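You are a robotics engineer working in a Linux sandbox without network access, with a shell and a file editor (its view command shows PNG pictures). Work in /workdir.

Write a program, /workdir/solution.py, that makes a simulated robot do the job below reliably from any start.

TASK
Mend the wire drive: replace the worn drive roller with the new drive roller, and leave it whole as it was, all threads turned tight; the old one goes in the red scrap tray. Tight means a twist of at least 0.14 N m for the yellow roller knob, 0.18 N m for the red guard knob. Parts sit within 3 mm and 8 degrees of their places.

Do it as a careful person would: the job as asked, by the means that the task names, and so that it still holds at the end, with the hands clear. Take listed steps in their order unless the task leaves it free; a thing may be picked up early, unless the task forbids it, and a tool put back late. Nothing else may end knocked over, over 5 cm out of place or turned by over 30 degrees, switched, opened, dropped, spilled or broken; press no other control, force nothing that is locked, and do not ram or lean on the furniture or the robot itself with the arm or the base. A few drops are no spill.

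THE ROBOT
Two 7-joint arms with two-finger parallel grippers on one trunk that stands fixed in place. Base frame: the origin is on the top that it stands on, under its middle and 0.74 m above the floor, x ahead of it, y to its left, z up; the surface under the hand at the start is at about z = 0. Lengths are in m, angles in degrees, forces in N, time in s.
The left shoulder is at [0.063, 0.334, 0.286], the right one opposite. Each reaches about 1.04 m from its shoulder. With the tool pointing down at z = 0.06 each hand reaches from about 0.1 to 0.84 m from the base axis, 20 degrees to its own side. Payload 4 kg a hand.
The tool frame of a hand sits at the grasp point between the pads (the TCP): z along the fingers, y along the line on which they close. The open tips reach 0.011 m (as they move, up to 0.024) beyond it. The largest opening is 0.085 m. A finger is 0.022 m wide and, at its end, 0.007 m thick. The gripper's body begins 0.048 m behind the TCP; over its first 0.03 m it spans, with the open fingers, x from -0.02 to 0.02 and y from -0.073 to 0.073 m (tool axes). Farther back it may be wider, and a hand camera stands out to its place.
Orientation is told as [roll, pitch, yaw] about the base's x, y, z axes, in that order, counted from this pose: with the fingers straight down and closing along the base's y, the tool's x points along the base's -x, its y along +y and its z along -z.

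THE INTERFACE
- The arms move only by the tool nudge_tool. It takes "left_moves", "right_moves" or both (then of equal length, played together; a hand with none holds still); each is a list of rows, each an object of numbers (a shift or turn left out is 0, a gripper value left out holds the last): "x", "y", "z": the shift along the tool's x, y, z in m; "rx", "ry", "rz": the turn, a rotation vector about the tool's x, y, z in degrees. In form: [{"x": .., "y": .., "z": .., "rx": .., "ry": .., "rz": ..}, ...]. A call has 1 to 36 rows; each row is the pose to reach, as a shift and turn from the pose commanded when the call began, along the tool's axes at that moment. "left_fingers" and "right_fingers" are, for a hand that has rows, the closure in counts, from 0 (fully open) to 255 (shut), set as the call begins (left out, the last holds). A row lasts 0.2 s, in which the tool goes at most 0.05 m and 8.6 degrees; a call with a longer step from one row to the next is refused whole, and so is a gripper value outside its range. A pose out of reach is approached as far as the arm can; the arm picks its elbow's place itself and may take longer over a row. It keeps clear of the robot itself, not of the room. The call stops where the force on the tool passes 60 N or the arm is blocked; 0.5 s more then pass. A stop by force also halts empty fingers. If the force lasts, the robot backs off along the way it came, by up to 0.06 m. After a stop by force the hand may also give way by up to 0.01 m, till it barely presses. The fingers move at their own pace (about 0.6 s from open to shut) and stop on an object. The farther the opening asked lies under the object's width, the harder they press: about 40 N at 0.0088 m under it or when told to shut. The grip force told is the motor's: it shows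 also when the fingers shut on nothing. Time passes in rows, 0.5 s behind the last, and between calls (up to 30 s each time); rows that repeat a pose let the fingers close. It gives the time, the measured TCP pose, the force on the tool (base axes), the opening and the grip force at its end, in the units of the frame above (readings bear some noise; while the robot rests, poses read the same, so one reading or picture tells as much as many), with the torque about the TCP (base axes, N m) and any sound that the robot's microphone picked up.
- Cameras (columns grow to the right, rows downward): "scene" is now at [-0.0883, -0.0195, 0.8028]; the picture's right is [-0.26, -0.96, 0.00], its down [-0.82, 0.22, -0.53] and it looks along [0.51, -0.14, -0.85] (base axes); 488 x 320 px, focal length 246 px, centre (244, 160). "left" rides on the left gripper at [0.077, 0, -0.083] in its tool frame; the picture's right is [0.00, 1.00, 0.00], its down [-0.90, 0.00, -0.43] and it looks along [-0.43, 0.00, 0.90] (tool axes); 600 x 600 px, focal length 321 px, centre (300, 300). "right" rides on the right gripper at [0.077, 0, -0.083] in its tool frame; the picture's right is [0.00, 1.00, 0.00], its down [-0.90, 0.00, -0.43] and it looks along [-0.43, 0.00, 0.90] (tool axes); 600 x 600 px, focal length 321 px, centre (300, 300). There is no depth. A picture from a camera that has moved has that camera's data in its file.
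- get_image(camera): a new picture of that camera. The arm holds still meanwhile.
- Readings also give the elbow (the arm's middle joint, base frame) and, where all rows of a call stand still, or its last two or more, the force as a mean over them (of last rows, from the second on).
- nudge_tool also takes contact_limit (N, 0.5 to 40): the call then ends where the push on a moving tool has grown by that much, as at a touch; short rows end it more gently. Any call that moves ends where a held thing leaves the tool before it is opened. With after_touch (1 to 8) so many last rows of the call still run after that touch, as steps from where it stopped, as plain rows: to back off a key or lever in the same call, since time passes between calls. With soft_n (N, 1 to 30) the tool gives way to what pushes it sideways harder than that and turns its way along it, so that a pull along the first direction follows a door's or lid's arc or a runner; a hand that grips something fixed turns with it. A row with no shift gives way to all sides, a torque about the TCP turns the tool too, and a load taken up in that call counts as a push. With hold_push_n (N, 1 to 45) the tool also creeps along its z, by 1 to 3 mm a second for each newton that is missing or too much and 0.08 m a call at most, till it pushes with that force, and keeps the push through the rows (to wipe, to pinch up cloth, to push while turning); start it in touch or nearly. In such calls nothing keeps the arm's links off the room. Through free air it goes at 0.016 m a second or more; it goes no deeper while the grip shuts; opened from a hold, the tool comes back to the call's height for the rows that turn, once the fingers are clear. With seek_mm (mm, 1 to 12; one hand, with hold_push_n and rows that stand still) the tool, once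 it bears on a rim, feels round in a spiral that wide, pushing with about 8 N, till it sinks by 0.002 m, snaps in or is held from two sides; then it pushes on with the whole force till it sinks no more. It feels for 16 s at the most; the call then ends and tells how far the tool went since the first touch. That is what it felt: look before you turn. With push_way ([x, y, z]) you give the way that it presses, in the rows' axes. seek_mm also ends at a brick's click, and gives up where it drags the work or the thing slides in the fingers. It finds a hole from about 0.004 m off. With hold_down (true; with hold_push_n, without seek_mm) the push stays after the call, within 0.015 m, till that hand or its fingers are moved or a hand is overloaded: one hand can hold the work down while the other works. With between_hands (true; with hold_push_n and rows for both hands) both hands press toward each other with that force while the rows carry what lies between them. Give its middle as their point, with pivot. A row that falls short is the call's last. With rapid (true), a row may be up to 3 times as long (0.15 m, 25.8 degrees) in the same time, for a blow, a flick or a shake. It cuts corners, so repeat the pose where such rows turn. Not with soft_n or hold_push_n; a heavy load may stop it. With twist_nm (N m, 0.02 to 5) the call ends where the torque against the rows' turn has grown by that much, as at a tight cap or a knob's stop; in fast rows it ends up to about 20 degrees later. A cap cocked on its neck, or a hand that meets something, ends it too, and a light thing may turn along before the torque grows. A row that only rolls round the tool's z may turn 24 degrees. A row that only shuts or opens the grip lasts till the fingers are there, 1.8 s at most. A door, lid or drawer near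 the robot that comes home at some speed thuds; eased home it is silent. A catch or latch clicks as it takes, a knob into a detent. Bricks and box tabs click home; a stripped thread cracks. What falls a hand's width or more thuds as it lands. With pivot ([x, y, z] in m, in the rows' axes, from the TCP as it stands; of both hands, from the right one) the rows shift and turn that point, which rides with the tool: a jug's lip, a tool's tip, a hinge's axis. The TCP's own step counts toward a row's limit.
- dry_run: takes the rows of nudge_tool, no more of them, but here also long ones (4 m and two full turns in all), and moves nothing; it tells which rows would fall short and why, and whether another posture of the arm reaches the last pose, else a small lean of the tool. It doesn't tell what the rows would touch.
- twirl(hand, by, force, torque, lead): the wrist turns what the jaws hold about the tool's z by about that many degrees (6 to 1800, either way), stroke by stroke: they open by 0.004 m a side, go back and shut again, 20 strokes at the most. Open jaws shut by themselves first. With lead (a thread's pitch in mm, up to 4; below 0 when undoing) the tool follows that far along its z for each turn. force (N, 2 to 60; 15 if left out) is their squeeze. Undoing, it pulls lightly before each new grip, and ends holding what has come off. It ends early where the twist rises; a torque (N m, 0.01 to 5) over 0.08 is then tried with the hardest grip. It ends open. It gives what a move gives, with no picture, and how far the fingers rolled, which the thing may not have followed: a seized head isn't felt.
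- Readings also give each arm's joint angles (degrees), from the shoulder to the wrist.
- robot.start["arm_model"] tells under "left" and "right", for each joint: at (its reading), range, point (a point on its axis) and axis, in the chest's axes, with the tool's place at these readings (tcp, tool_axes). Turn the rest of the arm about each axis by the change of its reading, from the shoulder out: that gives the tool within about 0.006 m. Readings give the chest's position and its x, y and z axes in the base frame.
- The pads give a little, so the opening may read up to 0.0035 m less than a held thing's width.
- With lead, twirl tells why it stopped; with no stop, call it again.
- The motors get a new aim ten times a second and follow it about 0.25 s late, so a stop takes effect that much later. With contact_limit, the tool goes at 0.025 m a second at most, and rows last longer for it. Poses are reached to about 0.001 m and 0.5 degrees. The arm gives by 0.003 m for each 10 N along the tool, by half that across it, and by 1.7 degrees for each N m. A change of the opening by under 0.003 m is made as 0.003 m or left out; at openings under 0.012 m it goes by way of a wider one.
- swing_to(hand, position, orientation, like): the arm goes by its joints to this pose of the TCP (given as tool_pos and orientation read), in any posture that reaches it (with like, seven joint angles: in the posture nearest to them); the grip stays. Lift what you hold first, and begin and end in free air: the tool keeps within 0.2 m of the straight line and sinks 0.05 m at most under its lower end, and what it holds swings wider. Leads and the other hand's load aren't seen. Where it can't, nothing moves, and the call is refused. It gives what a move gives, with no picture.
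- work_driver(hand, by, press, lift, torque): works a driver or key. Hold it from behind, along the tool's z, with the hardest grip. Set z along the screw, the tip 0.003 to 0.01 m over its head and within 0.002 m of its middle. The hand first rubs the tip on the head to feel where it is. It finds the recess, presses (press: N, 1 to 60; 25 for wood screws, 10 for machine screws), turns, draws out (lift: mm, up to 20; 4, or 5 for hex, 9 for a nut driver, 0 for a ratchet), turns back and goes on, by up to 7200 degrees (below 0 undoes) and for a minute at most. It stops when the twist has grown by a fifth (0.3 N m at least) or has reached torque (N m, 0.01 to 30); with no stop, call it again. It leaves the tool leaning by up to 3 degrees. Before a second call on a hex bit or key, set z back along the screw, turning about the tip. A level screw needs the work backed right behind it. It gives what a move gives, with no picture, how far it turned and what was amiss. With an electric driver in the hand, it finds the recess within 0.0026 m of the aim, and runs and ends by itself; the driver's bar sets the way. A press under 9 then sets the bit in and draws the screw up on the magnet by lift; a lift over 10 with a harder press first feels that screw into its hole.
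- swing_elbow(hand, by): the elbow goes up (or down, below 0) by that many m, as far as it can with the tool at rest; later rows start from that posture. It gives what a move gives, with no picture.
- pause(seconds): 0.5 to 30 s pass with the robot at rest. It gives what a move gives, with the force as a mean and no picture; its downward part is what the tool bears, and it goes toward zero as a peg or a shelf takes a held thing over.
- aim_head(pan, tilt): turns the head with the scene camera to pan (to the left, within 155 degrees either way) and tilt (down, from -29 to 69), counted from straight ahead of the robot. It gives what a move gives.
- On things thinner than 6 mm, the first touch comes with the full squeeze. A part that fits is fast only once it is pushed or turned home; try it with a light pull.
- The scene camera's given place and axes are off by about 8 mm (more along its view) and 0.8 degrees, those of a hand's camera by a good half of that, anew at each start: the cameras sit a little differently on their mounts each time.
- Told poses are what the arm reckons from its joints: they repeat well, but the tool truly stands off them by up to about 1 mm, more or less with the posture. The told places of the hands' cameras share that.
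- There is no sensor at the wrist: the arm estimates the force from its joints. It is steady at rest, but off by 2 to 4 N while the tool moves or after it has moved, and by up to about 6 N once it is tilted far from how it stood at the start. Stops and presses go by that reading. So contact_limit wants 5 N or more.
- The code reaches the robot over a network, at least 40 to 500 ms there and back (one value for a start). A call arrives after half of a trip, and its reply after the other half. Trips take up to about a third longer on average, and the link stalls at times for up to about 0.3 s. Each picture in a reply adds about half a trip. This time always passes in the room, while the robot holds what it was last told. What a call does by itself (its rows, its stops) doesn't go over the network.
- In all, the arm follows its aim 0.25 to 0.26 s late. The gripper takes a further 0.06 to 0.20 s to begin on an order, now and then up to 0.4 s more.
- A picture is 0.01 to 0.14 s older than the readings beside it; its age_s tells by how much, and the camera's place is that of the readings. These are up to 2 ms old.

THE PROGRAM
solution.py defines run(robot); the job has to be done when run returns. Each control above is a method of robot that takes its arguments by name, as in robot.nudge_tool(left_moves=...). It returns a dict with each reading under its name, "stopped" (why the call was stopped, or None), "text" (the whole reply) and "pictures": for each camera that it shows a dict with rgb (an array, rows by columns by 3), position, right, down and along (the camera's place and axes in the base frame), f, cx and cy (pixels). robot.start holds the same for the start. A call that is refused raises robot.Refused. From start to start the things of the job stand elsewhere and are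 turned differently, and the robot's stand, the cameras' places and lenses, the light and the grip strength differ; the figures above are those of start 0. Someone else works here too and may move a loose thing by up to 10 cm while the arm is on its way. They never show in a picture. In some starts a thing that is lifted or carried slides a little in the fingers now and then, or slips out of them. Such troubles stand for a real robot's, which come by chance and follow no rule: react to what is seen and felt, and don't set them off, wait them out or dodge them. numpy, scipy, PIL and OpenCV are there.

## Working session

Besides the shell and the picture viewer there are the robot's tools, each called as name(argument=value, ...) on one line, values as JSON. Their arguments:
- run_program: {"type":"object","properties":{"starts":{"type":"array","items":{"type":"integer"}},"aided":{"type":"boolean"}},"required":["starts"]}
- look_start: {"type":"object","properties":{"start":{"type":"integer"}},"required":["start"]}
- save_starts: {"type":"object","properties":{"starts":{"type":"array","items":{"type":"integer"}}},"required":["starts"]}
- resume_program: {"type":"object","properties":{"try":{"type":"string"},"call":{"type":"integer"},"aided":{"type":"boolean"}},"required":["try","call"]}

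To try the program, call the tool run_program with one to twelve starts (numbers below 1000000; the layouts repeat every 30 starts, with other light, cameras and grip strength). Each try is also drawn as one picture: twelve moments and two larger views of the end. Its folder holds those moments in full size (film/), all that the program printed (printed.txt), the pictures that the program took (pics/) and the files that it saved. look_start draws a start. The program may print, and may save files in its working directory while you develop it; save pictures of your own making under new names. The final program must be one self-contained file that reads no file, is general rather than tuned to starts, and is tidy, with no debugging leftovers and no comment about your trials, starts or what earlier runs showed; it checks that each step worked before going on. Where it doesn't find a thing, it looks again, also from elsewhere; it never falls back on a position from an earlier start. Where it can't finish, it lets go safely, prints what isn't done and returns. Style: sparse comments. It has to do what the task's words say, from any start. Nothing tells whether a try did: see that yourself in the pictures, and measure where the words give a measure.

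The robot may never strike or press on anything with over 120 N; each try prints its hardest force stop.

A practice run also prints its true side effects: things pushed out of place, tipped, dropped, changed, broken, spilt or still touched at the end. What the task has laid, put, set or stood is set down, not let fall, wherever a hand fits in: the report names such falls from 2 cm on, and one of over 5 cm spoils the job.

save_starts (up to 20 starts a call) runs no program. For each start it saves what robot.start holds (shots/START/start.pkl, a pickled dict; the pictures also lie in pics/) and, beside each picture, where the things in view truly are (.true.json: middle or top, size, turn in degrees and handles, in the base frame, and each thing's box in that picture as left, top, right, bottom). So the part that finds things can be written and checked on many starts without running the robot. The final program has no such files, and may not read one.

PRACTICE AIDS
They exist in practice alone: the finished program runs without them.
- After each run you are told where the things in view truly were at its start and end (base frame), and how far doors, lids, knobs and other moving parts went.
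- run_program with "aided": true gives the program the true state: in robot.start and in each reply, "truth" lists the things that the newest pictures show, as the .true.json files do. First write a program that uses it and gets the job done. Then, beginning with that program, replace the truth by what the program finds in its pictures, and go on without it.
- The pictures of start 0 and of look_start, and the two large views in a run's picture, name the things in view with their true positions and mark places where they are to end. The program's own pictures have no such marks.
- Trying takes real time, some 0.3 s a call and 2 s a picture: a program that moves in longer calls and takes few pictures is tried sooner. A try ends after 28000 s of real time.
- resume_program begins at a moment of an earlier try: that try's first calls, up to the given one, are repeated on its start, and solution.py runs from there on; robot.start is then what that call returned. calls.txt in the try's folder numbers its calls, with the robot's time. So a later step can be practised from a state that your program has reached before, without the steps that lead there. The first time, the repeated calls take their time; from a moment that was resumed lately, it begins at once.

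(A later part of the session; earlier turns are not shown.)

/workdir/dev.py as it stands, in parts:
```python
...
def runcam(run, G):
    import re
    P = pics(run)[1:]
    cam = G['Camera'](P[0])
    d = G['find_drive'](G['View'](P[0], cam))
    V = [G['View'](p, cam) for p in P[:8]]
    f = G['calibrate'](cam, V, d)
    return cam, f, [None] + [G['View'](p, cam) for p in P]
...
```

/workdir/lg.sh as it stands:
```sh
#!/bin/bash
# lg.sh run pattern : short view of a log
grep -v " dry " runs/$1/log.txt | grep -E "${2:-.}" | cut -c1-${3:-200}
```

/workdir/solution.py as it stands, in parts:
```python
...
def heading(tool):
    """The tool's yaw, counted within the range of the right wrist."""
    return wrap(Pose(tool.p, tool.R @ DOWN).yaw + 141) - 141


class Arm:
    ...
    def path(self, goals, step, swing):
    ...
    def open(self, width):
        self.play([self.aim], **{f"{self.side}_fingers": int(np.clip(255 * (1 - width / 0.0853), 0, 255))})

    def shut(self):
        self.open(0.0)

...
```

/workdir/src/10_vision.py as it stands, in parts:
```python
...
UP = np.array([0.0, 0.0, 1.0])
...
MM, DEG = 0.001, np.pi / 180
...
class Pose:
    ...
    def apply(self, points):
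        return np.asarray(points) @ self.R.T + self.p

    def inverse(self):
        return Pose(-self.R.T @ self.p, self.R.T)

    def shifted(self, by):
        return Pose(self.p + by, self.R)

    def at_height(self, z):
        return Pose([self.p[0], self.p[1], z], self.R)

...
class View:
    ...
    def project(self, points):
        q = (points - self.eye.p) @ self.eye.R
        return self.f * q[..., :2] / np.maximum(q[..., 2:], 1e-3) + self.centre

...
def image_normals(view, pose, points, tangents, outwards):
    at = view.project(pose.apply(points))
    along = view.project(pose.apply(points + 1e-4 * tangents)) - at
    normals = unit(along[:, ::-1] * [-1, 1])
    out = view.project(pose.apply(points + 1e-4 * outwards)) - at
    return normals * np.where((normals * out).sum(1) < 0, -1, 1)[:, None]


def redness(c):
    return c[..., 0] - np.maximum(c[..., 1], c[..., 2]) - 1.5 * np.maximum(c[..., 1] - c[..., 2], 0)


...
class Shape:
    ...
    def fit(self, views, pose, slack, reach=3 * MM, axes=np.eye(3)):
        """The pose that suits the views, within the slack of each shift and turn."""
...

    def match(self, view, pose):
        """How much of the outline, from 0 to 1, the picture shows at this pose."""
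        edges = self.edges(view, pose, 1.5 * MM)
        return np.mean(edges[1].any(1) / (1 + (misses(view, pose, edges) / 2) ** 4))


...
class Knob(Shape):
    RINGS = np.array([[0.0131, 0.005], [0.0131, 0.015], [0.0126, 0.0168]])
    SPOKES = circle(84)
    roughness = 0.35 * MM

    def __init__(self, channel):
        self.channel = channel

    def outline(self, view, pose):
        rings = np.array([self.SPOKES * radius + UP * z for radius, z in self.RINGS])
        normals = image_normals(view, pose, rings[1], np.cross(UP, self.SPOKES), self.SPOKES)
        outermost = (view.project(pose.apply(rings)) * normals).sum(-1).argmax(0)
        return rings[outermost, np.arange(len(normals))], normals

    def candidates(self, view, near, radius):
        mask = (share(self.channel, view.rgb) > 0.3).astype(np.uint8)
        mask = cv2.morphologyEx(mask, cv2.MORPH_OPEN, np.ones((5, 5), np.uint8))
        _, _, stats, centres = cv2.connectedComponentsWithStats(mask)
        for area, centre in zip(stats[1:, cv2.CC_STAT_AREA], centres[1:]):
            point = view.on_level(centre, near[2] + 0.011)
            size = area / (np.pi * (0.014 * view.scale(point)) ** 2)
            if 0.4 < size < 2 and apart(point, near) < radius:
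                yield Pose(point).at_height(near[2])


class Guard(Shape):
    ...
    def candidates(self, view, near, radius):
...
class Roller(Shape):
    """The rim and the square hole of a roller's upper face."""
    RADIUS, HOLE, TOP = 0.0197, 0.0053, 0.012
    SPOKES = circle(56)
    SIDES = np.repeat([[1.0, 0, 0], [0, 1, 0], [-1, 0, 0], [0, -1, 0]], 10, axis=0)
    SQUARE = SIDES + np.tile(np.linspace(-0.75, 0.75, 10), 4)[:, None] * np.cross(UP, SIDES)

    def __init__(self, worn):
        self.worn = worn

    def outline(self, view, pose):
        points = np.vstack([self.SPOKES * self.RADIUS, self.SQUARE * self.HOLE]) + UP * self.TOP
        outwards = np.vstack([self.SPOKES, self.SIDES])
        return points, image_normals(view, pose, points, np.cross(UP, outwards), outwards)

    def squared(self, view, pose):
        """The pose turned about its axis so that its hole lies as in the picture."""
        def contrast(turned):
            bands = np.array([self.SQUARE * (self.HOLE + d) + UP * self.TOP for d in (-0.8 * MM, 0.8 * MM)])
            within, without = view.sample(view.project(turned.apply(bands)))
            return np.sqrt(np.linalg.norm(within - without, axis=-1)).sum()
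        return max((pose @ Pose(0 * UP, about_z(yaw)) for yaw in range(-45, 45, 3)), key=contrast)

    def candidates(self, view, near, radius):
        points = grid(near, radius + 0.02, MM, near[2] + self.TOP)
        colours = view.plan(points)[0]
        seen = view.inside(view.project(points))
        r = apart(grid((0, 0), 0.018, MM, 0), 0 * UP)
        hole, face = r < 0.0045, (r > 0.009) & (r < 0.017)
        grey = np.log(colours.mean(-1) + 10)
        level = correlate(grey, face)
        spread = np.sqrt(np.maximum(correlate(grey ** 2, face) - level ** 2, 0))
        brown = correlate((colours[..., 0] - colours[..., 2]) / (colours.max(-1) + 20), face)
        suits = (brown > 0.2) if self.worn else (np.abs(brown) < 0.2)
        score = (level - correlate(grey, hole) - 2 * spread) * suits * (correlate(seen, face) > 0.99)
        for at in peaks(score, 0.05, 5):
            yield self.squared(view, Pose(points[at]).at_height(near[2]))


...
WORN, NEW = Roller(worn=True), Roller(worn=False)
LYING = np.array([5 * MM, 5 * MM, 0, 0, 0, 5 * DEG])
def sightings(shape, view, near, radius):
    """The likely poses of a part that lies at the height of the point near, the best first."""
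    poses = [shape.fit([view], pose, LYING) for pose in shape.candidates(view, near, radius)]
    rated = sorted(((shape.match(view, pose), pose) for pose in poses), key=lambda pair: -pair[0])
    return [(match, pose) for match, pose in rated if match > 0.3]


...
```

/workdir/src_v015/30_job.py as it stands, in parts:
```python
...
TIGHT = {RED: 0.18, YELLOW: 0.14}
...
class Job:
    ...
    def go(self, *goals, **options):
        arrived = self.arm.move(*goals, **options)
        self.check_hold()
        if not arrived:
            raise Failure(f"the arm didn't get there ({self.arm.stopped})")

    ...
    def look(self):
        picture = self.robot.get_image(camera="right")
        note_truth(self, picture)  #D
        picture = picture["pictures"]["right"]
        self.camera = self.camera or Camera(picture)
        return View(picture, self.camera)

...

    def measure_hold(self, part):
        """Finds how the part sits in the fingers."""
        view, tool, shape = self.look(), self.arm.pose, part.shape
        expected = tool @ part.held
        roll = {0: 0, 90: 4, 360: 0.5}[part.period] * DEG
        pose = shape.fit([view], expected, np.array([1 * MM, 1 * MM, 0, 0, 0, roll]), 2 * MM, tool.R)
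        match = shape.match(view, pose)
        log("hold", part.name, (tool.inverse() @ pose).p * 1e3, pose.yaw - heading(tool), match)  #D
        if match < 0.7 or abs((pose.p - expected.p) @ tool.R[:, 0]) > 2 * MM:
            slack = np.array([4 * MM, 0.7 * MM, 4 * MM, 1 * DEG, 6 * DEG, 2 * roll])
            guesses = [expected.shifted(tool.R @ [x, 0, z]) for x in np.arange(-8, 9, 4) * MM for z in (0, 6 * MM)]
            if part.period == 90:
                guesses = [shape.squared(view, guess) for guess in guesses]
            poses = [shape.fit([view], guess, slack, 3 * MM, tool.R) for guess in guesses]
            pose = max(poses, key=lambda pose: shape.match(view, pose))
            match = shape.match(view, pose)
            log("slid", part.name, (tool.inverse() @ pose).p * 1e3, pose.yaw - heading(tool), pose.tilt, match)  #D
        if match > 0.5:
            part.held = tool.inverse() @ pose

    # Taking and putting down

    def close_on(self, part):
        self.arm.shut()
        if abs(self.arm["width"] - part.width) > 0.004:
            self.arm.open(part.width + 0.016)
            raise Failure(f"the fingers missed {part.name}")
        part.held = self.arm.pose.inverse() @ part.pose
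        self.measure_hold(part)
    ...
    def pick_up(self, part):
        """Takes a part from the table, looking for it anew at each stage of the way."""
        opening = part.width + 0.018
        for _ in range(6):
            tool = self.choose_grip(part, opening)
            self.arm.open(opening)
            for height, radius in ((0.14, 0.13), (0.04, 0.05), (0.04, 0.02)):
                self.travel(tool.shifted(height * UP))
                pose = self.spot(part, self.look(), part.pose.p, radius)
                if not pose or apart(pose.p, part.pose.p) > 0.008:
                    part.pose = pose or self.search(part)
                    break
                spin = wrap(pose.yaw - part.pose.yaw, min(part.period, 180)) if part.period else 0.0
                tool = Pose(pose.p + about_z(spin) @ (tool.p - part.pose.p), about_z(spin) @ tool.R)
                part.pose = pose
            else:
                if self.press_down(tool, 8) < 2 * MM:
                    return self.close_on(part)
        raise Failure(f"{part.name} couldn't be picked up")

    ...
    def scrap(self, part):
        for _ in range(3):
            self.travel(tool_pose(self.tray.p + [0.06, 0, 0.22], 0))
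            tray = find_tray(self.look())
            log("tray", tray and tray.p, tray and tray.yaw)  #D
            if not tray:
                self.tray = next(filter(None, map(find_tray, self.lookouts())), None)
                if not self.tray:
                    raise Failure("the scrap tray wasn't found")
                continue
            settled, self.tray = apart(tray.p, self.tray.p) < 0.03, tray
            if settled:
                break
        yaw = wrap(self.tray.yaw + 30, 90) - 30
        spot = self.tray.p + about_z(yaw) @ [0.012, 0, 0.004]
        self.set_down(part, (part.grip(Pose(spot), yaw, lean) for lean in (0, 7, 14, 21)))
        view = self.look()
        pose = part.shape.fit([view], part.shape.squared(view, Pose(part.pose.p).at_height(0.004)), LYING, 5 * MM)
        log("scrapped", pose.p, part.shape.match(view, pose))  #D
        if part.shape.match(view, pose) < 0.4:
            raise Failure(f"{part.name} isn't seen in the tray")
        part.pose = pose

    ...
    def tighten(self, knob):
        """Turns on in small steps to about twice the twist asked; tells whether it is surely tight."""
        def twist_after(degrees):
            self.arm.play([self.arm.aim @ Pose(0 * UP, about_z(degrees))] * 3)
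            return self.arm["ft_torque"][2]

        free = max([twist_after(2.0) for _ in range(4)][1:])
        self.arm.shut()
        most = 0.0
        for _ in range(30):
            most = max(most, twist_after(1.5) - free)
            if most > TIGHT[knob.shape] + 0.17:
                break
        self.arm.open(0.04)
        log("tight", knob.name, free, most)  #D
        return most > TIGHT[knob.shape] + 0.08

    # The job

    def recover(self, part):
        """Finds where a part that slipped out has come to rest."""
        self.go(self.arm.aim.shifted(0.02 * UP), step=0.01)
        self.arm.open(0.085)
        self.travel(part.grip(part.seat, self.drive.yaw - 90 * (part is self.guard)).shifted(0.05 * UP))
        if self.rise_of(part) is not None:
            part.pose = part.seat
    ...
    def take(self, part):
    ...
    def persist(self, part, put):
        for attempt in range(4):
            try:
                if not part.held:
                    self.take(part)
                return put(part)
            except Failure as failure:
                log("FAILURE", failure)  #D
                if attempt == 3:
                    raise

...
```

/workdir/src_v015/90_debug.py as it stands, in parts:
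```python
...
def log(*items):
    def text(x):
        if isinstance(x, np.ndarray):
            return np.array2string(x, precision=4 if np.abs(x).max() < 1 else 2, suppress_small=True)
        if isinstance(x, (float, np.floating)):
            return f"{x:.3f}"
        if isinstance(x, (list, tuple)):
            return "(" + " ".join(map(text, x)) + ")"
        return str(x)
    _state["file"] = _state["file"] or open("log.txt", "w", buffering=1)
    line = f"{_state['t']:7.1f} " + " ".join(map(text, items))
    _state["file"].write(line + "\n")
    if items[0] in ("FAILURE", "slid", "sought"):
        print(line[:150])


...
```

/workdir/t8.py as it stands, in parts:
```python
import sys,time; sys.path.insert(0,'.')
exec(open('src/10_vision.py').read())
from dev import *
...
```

```bash
cd /workdir && for r in 015_start0 015_start5; do ./lg.sh $r . 400 | awk '/rolled: [0-9]/{print; f=1; next} f&&/ r \[/{printf "%s/%s/%s ", $8, $14, $16} /tight the/{print; f=0}' | sed 's/\[.*J (.*) fingers/ fingers/' | cut -c1-700; done
```

```text
  735.3     r  fingers rolled: 720.0 | strokes: 5
-23.1]/-0.1/0.0403 0.0]/0.03/0.0403   791.7     r  fingers rolled: 720.0 | strokes: 5
-22.9]/0.0/0.0403 0.2]/0.07/0.0403   855.4     r  fingers rolled: 682.0 | strokes: 6 | stopped: the twist at the wrist rose to the torque asked for
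-7.6]/-0.07/0.0393 0.2]/-0.03/0.0393 -1.7]/0.01/0.0393 -3.4]/0.01/0.0393 -5.7]/-0.03/0.0393 -7.5]/-0.05/0.0393 -7.5]/-0.07/0.0269 -8.7]/0.05/0.0269 -10.3]/0.07/0.0265 -11.7]/0.01/0.0265 -13.2]/0.04/0.0265 -14.9]/0.21/0.026 -16.1]/0.21/0.026 -17.5]/0.15/0.026 -19.2]/0.24/0.026 -20.6]/0.16/0.026 -22.1]/0.23/0.026 -23.4]/0.34/0.026 -24.2]/-0.04/0.0403   881.5 tight the yellow knob 0.010 0.330
 1002.8     r  fingers rolled: 720.0 | strokes: 5
-23.4]/0.04/0.0403 0.1]/0.08/0.0403  1059.3     r  fingers rolled: 720.0 | strokes: 5
-23.2]/-0.07/0.0403 0.2]/-0.06/0.0403  1122.4     r  fingers rolled: 682.0 | strokes: 6 | stopped: the twist at the wrist rose to the torque asked for
-7.6]/0.0/0.0393 -0.1]/0.03/0.0393 -2.1]/-0.04/0.0393 -4.1]/-0.01/0.0393 -6.0]/0.0/0.0393 -8.1]/-0.02/0.0393 -8.2]/-0.16/0.0269 -9.2]/0.02/0.0265 -11.0]/-0.01/0.0265 -12.6]/-0.04/0.0265 -13.6]/0.17/0.0265 -14.8]/0.04/0.026 -16.7]/0.24/0.026 -17.9]/0.15/0.026 -19.5]/0.22/0.026 -21.2]/0.27/0.026 -22.4]/0.16/0.026 -23.9]/0.37/0.0265 -23.9]/0.0/0.0403  1149.0 tight the red knob 0.000 0.370
  714.0     r  fingers rolled: 720.0 | strokes: 5
-23.3]/0.02/0.0409 0.4]/0.12/0.0409   770.6     r  fingers rolled: 720.0 | strokes: 5
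-23.4]/0.03/0.0409 0.3]/-0.02/0.0409   833.3     r  fingers rolled: 682.0 | strokes: 6 | stopped: the twist at the wrist rose to the torque asked for
-15.5]/-0.09/0.0405 0.2]/-0.08/0.0405 -1.7]/0.05/0.0405 -3.6]/0.0/0.0405 -5.6]/0.11/0.0405 -7.8]/0.01/0.0405 -7.8]/0.02/0.0268 -9.0]/0.25/0.0268 -10.4]/0.19/0.0268 -12.3]/0.14/0.0264 -13.7]/0.16/0.0264 -15.0]/0.22/0.0264 -16.2]/0.19/0.026 -17.7]/0.33/0.026 -19.1]/0.42/0.026 -20.4]/0.64/0.0264 -21.4]/0.05/0.0405   856.6 tight the yellow knob 0.110 0.530
  975.4     r  fingers rolled: 720.0 | strokes: 5
-23.0]/-0.19/0.0391 -0.1]/0.02/0.0391  1031.3     r  fingers rolled: 720.0 | strokes: 5
-23.0]/0.0/0.0391 0.0]/-0.1/0.0391  1094.4     r  fingers rolled: 682.0 | strokes: 6 | stopped: the twist at the wrist rose to the torque asked for
-14.8]/-0.1/0.0391 0.0]/-0.07/0.0391 -1.5]/-0.06/0.0391 -3.8]/-0.04/0.0391 -5.5]/0.05/0.0391 -7.9]/0.02/0.0391 -7.9]/0.14/0.0268 -9.2]/0.04/0.0268 -10.6]/0.22/0.0268 -12.1]/0.22/0.0268 -13.6]/0.17/0.0268 -15.1]/-0.04/0.0268 -16.6]/0.07/0.0264 -18.3]/0.05/0.0264 -19.6]/0.2/0.0264 -21.1]/0.26/0.0264 -22.5]/0.38/0.026 -23.8]/0.19/0.026 -25.5]/0.01/0.026 -27.0]/0.2/0.026 -28.2]/0.13/0.026 -29.9]/0.07/0.026 -31.5]/0.1/0.026 -32.6]/0.06/0.026 -34.2]/0.25/0.0264 -35.8]/0.32/0.0264 -37.4]/0.49/0.0264 -37.9]/-0.02/0.0405  1131.6 tight the red knob 0.050 0.440
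```

```bash
cd /workdir && for r in 015_start0 015_start5; do ./lg.sh $r "pic|tight" 400 | awk '$1>650' | sed 's/new:[^ ]* //; s/wor:[^ ]*//; s/cle:[^ ]* //' | grep -E "\[(32[45]|27[45]),-(11[456]|6[01]|59),(9.|1[012].)\]|tight" | cut -c1-100; done; ls runs/010_start0; tail -30 runs/010_start0/printed.txt | cut -c1-200
```

```text
  678.2   pic 53 (yel:[324,-115,123],-7,0 red:[322,49,9],-2,0 
  679.6   pic 54 (yel:[324,-115,111],-7,0 red:[322,49,9],-2,0 
  684.0   pic 55 (yel:[325,-115,103],-7,0 red:[322,49,9],-2,0 
  735.3   pic 56 (yel:[325,-115,101],-8,0 red:[322,49,9],-2,0 
  791.7   pic 57 (yel:[325,-115,99],-14,0 red:[322,49,9],-2,0 
  855.4   pic 58 (yel:[325,-115,97],-1,0 red:[322,49,9],-2,0 
  881.5 tight the yellow knob 0.010 0.330
  890.0   pic 59 (yel:[325,-115,97],-7,0 red:[322,49,9],-2,0 
  892.0   pic 60 (yel:[325,-115,97],-7,0 red:[322,49,9],-2,0 
  898.6   pic 61 (yel:[325,-115,97],-7,0 red:[322,49,9],-2,0 
  904.3   pic 62 (yel:[325,-115,97],-7,0 red:[322,49,9],-2,0 
  906.3   pic 63 (yel:[325,-115,97],-7,0 red:[322,49,9],-2,0 
  907.7   pic 64 (yel:[325,-115,97],-7,0 red:[322,49,9],-2,0 
  913.2   pic 65 (yel:[325,-115,97],-7,0 red:[322,49,9],-2,0 
  919.4   pic 66 (yel:[325,-115,97],-7,0 red:[322,49,9],-2,0 
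  920.9   pic 67 (yel:[325,-115,97],-7,0 red:[322,49,9],-2,0 
  927.4   pic 68 (yel:[325,-115,97],-7,0 red:[322,49,9],-2,0 
  932.0   pic 69 (yel:[325,-115,97],-7,0 red:[322,49,9],-2,0 
  933.8   pic 70 (yel:[325,-115,97],-7,0 red:[322,49,9],-2,0 
  934.9   pic 71 (yel:[325,-115,97],-7,0 red:[322,49,9],-2,0 
  939.9   pic 72 (yel:[325,-115,97],-7,0 red:[322,49,9],-2,0 
  945.9   pic 73 (yel:[325,-115,97],-7,0 red:[323,-61,150],81,0 
  947.4   pic 74 (yel:[325,-115,97],-7,0 red:[325,-60,138],81,0 
  951.5   pic 75 (yel:[325,-115,97],-7,0 red:[325,-60,128],82,0 
 1002.8   pic 76 (yel:[325,-115,97],-7,0 red:[325,-60,126],80,0 
 1059.3   pic 77 (yel:[325,-115,97],-7,0 red:[325,-60,124],76,0 
 1122.4   pic 78 (yel:[325,-115,97],-7,0 red:[325,-60,123],90,0 
 1149.0 tight the red knob 0.000 0.370
  657.5   pic 45 (yel:[274,-116,124],27,1 red:[284,35,9],-14,0 
  659.0   pic 46 (yel:[275,-115,112],27,0 red:[284,35,9],-14,0 
  662.8   pic 47 (yel:[275,-115,103],28,0 red:[284,35,9],-14,0 
  714.0   pic 48 (yel:[275,-115,101],26,0 red:[284,35,9],-14,0 
  770.6   pic 49 (yel:[275,-115,99],24,0 red:[284,35,9],-14,0 
  833.3   pic 50 (yel:[275,-115,97],28,0 red:[284,35,9],-14,0 
  856.6 tight the yellow knob 0.110 0.530
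  865.1   pic 51 (yel:[275,-115,97],27,0 red:[284,35,9],-14,0 
  867.0   pic 52 (yel:[275,-115,97],27,0 red:[284,35,9],-14,0 
  868.3   pic 53 (yel:[275,-115,97],27,0 red:[284,35,9],-14,0 
  873.7   pic 54 (yel:[275,-115,97],27,0 red:[284,35,9],-14,0 
  879.7   pic 55 (yel:[275,-115,97],27,0 red:[284,35,9],-14,0 
  881.2   pic 56 (yel:[275,-115,97],27,0 red:[284,35,9],-14,0 
  887.4   pic 57 (yel:[275,-115,97],27,0 red:[284,35,9],-14,0 
  892.0   pic 58 (yel:[275,-115,97],27,0 red:[284,35,9],-14,0 
  893.7   pic 59 (yel:[275,-115,97],27,0 red:[350,32,9],-15,0 
  900.7   pic 60 (yel:[275,-115,97],27,0 red:[350,32,9],-15,0 
  905.4   pic 61 (yel:[275,-115,97],27,0 red:[350,32,9],-15,0 
  907.0   pic 62 (yel:[275,-115,97],27,0 red:[350,32,9],-15,0 
  908.1   pic 63 (yel:[275,-115,97],27,0 red:[350,32,9],-15,0 
  912.9   pic 64 (yel:[275,-115,97],27,0 red:[351,32,9],-15,0 
  918.7   pic 65 (yel:[275,-115,97],27,0 red:[274,-62,149],75,0 
  920.0   pic 66 (yel:[275,-115,97],27,0 red:[276,-59,137],75,0 
  924.0   pic 67 (yel:[275,-115,97],27,0 red:[275,-60,128],75,0 
  975.4   pic 68 (yel:[275,-115,97],27,0 red:[275,-60,126],75,0 
 1031.3   pic 69 (yel:[275,-115,97],27,0 red:[275,-60,124],75,0 
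 1094.4   pic 70 (yel:[275,-115,97],27,0 red:[275,-60,123],83,0 
 1131.6 tight the red knob 0.050 0.440
calls.txt
film
film.png
pics
printed.txt
solution.py
10 -32.5 Tz 0.1 w 0.0265 knob -81.0 0.097 []
11 -35.2 Tz 0.31 w 0.026 knob -81.0 0.097 []
12 -38.2 Tz 0.46 w 0.0265 knob -81.0 0.097 []
13 -40.7 Tz 0.52 w 0.0265 knob -81.0 0.097 []
14 -44.0 Tz 0.43 w 0.0269 knob -81.0 0.097 []
15 -47.1 Tz 0.41 w 0.0269 knob -81.0 0.097 []
16 -50.3 Tz 0.32 w 0.0269 knob -81.0 0.097 []
17 -53.4 Tz 0.21 w 0.0269 knob -81.0 0.097 []
18 -56.3 Tz 0.22 w 0.0269 knob -81.0 0.097 []
19 -59.4 Tz 0.19 w 0.0269 knob -81.0 0.097 []
20 -62.7 Tz 0.15 w 0.0265 knob -81.0 0.097 []
21 -65.5 Tz 0.34 w 0.026 knob -81.0 0.097 []
22 -68.0 Tz 0.45 w 0.026 knob -81.0 0.097 []
23 -70.7 Tz 0.63 w 0.0265 knob -81.0 0.097 []
24 -73.8 Tz 0.49 w 0.0269 knob -81.0 0.097 []
25 -77.1 Tz 0.39 w 0.0269 knob -81.0 0.097 []
26 -80.3 Tz 0.35 w 0.0269 knob -81.0 0.097 []
27 -83.1 Tz 0.26 w 0.0269 knob -81.0 0.097 []
28 -86.5 Tz 0.16 w 0.0269 knob -81.0 0.097 []
29 -89.5 Tz 0.12 w 0.0269 knob -81.0 0.097 []
30 -92.5 Tz 0.02 w 0.0265 knob -81.0 0.097 []
31 -95.4 Tz 0.16 w 0.026 knob -81.0 0.097 []
32 -98.0 Tz 0.38 w 0.026 knob -81.0 0.097 []
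33 -100.6 Tz 0.51 w 0.0265 knob -81.0 0.097 []
34 -103.9 Tz 0.4 w 0.0269 knob -81.0 0.097 []
35 -107.3 Tz 0.37 w 0.0269 knob -81.0 0.097 []
36 -110.4 Tz 0.34 w 0.0269 knob -81.0 0.097 []
37 -113.2 Tz 0.31 w 0.0269 knob -81.0 0.097 []
38 -116.4 Tz 0.26 w 0.0269 knob -81.0 0.097 []
39 -119.7 Tz 0.22 w 0.0269 knob -81.0 0.097 []
```

```bash
cd /workdir && python - <<'E'
p='src/10_vision.py'; s=open(p).read()
s=s.replace('''def redness(c):''','''def silhouette(view, pose, rings, spokes):
    """The outline of a round body that is given by rings of radius and height."""
    points = np.array([spokes * radius + UP * z for radius, z in rings])
    normals = image_normals(view, pose, points[0], np.cross(UP, spokes), spokes)
    outermost = (view.project(pose.apply(points)) * normals).sum(-1).argmax(0)
    return points[outermost, np.arange(len(spokes))], normals


def redness(c):''')
old=s[s.index("        rings = np.array([self.SPOKES * radius"):s.index("    def candidates(self, view, near, radius):\n        mask")]
s=s.replace(old,"        return silhouette(view, pose, self.RINGS, self.SPOKES)\n\n")
s=s.replace("RINGS = np.array([[0.0131, 0.005], [0.0131, 0.015], [0.0126, 0.0168]])","RINGS = [(0.0131, 0.015), (0.0131, 0.005), (0.0126, 0.0168)]")
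s=s.replace('''    """The rim and the square hole of a roller's upper face."""
    RADIUS, HOLE, TOP = 0.0197, 0.0053, 0.012
''','''    """A roller's outline and the square hole in its upper face."""
    HOLE, TOP = 0.00535, 0.012
    RINGS = [(0.0195, TOP), (0.0198, 0.0008)]
''')
old=s[s.index("    def __init__(self, worn):"):s.index("    def squared(self")]
s=s.replace("np.cross(UP, SIDES)\n\n"+old,'''np.cross(UP, SIDES)
    trust = np.repeat([1, 2], [len(SPOKES), len(SIDES)])

    def __init__(self, worn):
        self.worn = worn

    def outline(self, view, pose):
        rim, normals = silhouette(view, pose, self.RINGS, self.SPOKES)
        hole = self.SQUARE * self.HOLE + UP * self.TOP
        inward = image_normals(view, pose, hole, np.cross(UP, self.SIDES), self.SIDES)
        return np.vstack([rim, hole]), np.vstack([normals, inward])

    def settle(self, view, pose, *limits):
        pose = self.fit([view], self.squared(view, pose), *limits)
        return self.fit([view], self.squared(view, pose), *limits)

''')
s=s.replace("            yield self.squared(view, Pose(points[at]).at_height(near[2]))","            yield Pose(points[at]).at_height(near[2])")
s=s.replace('''    def match(self, view, pose):''','''    def settle(self, view, pose, *limits):
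        """A fit from a rough pose."""
        return self.fit([view], pose, *limits)

    def match(self, view, pose):''')
s=s.replace("poses = [shape.fit([view], pose, LYING) for pose","poses = [shape.settle(view, pose, LYING) for pose")
open(p,'w').write(s)

p='src/30_job.py'; s=open(p).read()
old=s[s.index("    def measure_hold(self, part):"):s.index("    # Taking and putting down")]
new='''    def measure_hold(self, part):
        """Finds how the part sits in the fingers."""
        view, tool, shape = self.look(), self.arm.pose, part.shape
        expected = tool @ part.held
        roll = {0: 0, 90: 4, 360: 0.5}[part.period] * DEG
        kept = shape.fit([view], expected, np.array([1 * MM, 1 * MM, 0, 0, 0, roll]), 2 * MM, tool.R)
        slack = np.array([4 * MM, 0.7 * MM, 4 * MM, 1 * DEG, 6 * DEG, 2 * roll])
        slid = max((shape.settle(view, expected.shifted(tool.R @ [x, 0, z]), slack, 3 * MM, tool.R)
                    for x in np.arange(-10, 11, 5) * MM for z in (0, 6 * MM)), key=lambda pose: shape.match(view, pose))
        log("hold", part.name, (tool.inverse() @ kept).p * 1e3, kept.yaw - heading(tool), shape.match(view, kept), "free", (tool.inverse() @ slid).p * 1e3, slid.yaw - heading(tool), slid.tilt, shape.match(view, slid))  #D
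        pose = slid if shape.match(view, slid) > shape.match(view, kept) + 0.07 else kept
        pose is slid and log("slid", part.name, (tool.inverse() @ pose).p * 1e3, pose.tilt)  #D
        if shape.match(view, pose) > 0.5:
            part.held = tool.inverse() @ pose

'''
s=s.replace(old,new)
s=s.replace('''((0.14, 0.13), (0.04, 0.05), (0.04, 0.02))''','''((0.14, 0.13), (0.04, 0.13), (0.04, 0.02))''')
s=s.replace('''part.shape.fit([view], part.shape.squared(view, Pose(part.pose.p).at_height(0.004)), LYING, 5 * MM)''','''part.shape.settle(view, Pose(part.pose.p).at_height(0.004), LYING, 5 * MM)''')
old=s[s.index("        free = max([twist_after"):s.index("    # The job")]
new='''        free = np.mean([twist_after(2.0) for _ in range(5)][1:])
        self.arm.shut()
        twists = [0.0]
        for _ in range(36):
            twists.append(twist_after(1.25) - free)
            spare = sorted(twists)[-2] - TIGHT[knob.shape]
            if spare > 0.13:
                break
        self.arm.open(0.04)
        log("tight", knob.name, free, np.array(twists).round(2).tolist())  #D
        return spare > 0.06

'''
s=s.replace(old,new)
s=s.replace('''        if not part.held:
                    self.take(part)''','''        if not part.held:
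                    self.take(part)''')
s=s.replace('''                    self.take(part)
''','''                    self.take(part)
                    self.go(self.arm.aim.shifted(0.02 * UP), step=0.005); self.measure_hold(part)  #D
''')
open(p,'w').write(s)
p='src/90_debug.py'; s=open(p).read()
s=s.replace('''if items[0] in ("FAILURE", "slid", "sought"):
        print(line[:150])''','''if items[0] in ("FAILURE", "sought"):
        print(line[:100])''')
open(p,'w').write(s)
E
python build.py && cat > t14.py <<'E'
import sys,time; sys.path.insert(0,'.')
exec(open('solution.py').read())
from dev import *
cam,f,V=runcam('runs/015_start5',globals()); print(f.p,f.yaw,cam.mount*1e3)
for i in (9,10,34,35,36):
    t=time.time(); print([(round(m,2),p.p.round(4),round(p.yaw,1)) for m,p in sightings(NEW,V[i],np.array([.198,-.0267,0]),.13)],time.time()-t)
E
python t14.py
```

```text
1034 lines
[ 0.27640105 -0.11490527  0.        ] 0.2652429889834692 [-5.12688703 -1.25480998  3.12017578 -2.50436767  2.10715016  1.91059842]
[(np.float64(0.84), array([ 0.1988, -0.027 ,  0.    ]), np.float64(-5.8))] 0.05339360237121582
[(np.float64(0.92), array([ 0.1984, -0.0266, -0.    ]), np.float64(-6.7))] 0.06127619743347168
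[(np.float64(0.91), array([ 0.1985, -0.0266,  0.    ]), np.float64(-6.8))] 0.06758546829223633
[(np.float64(0.93), array([ 0.1985, -0.0269, -0.    ]), np.float64(-6.5)), (np.float64(0.3), array([0.2859, 0.0366, 0.    ]), np.float64(-4.7))] 0.07111573219299316
[(np.float64(0.91), array([ 0.1984, -0.027 ,  0.    ]), np.float64(-6.7)), (np.float64(0.31), array([ 0.3266, -0.0437, -0.    ]), np.float64(-5.4))] 0.0965731143951416
```

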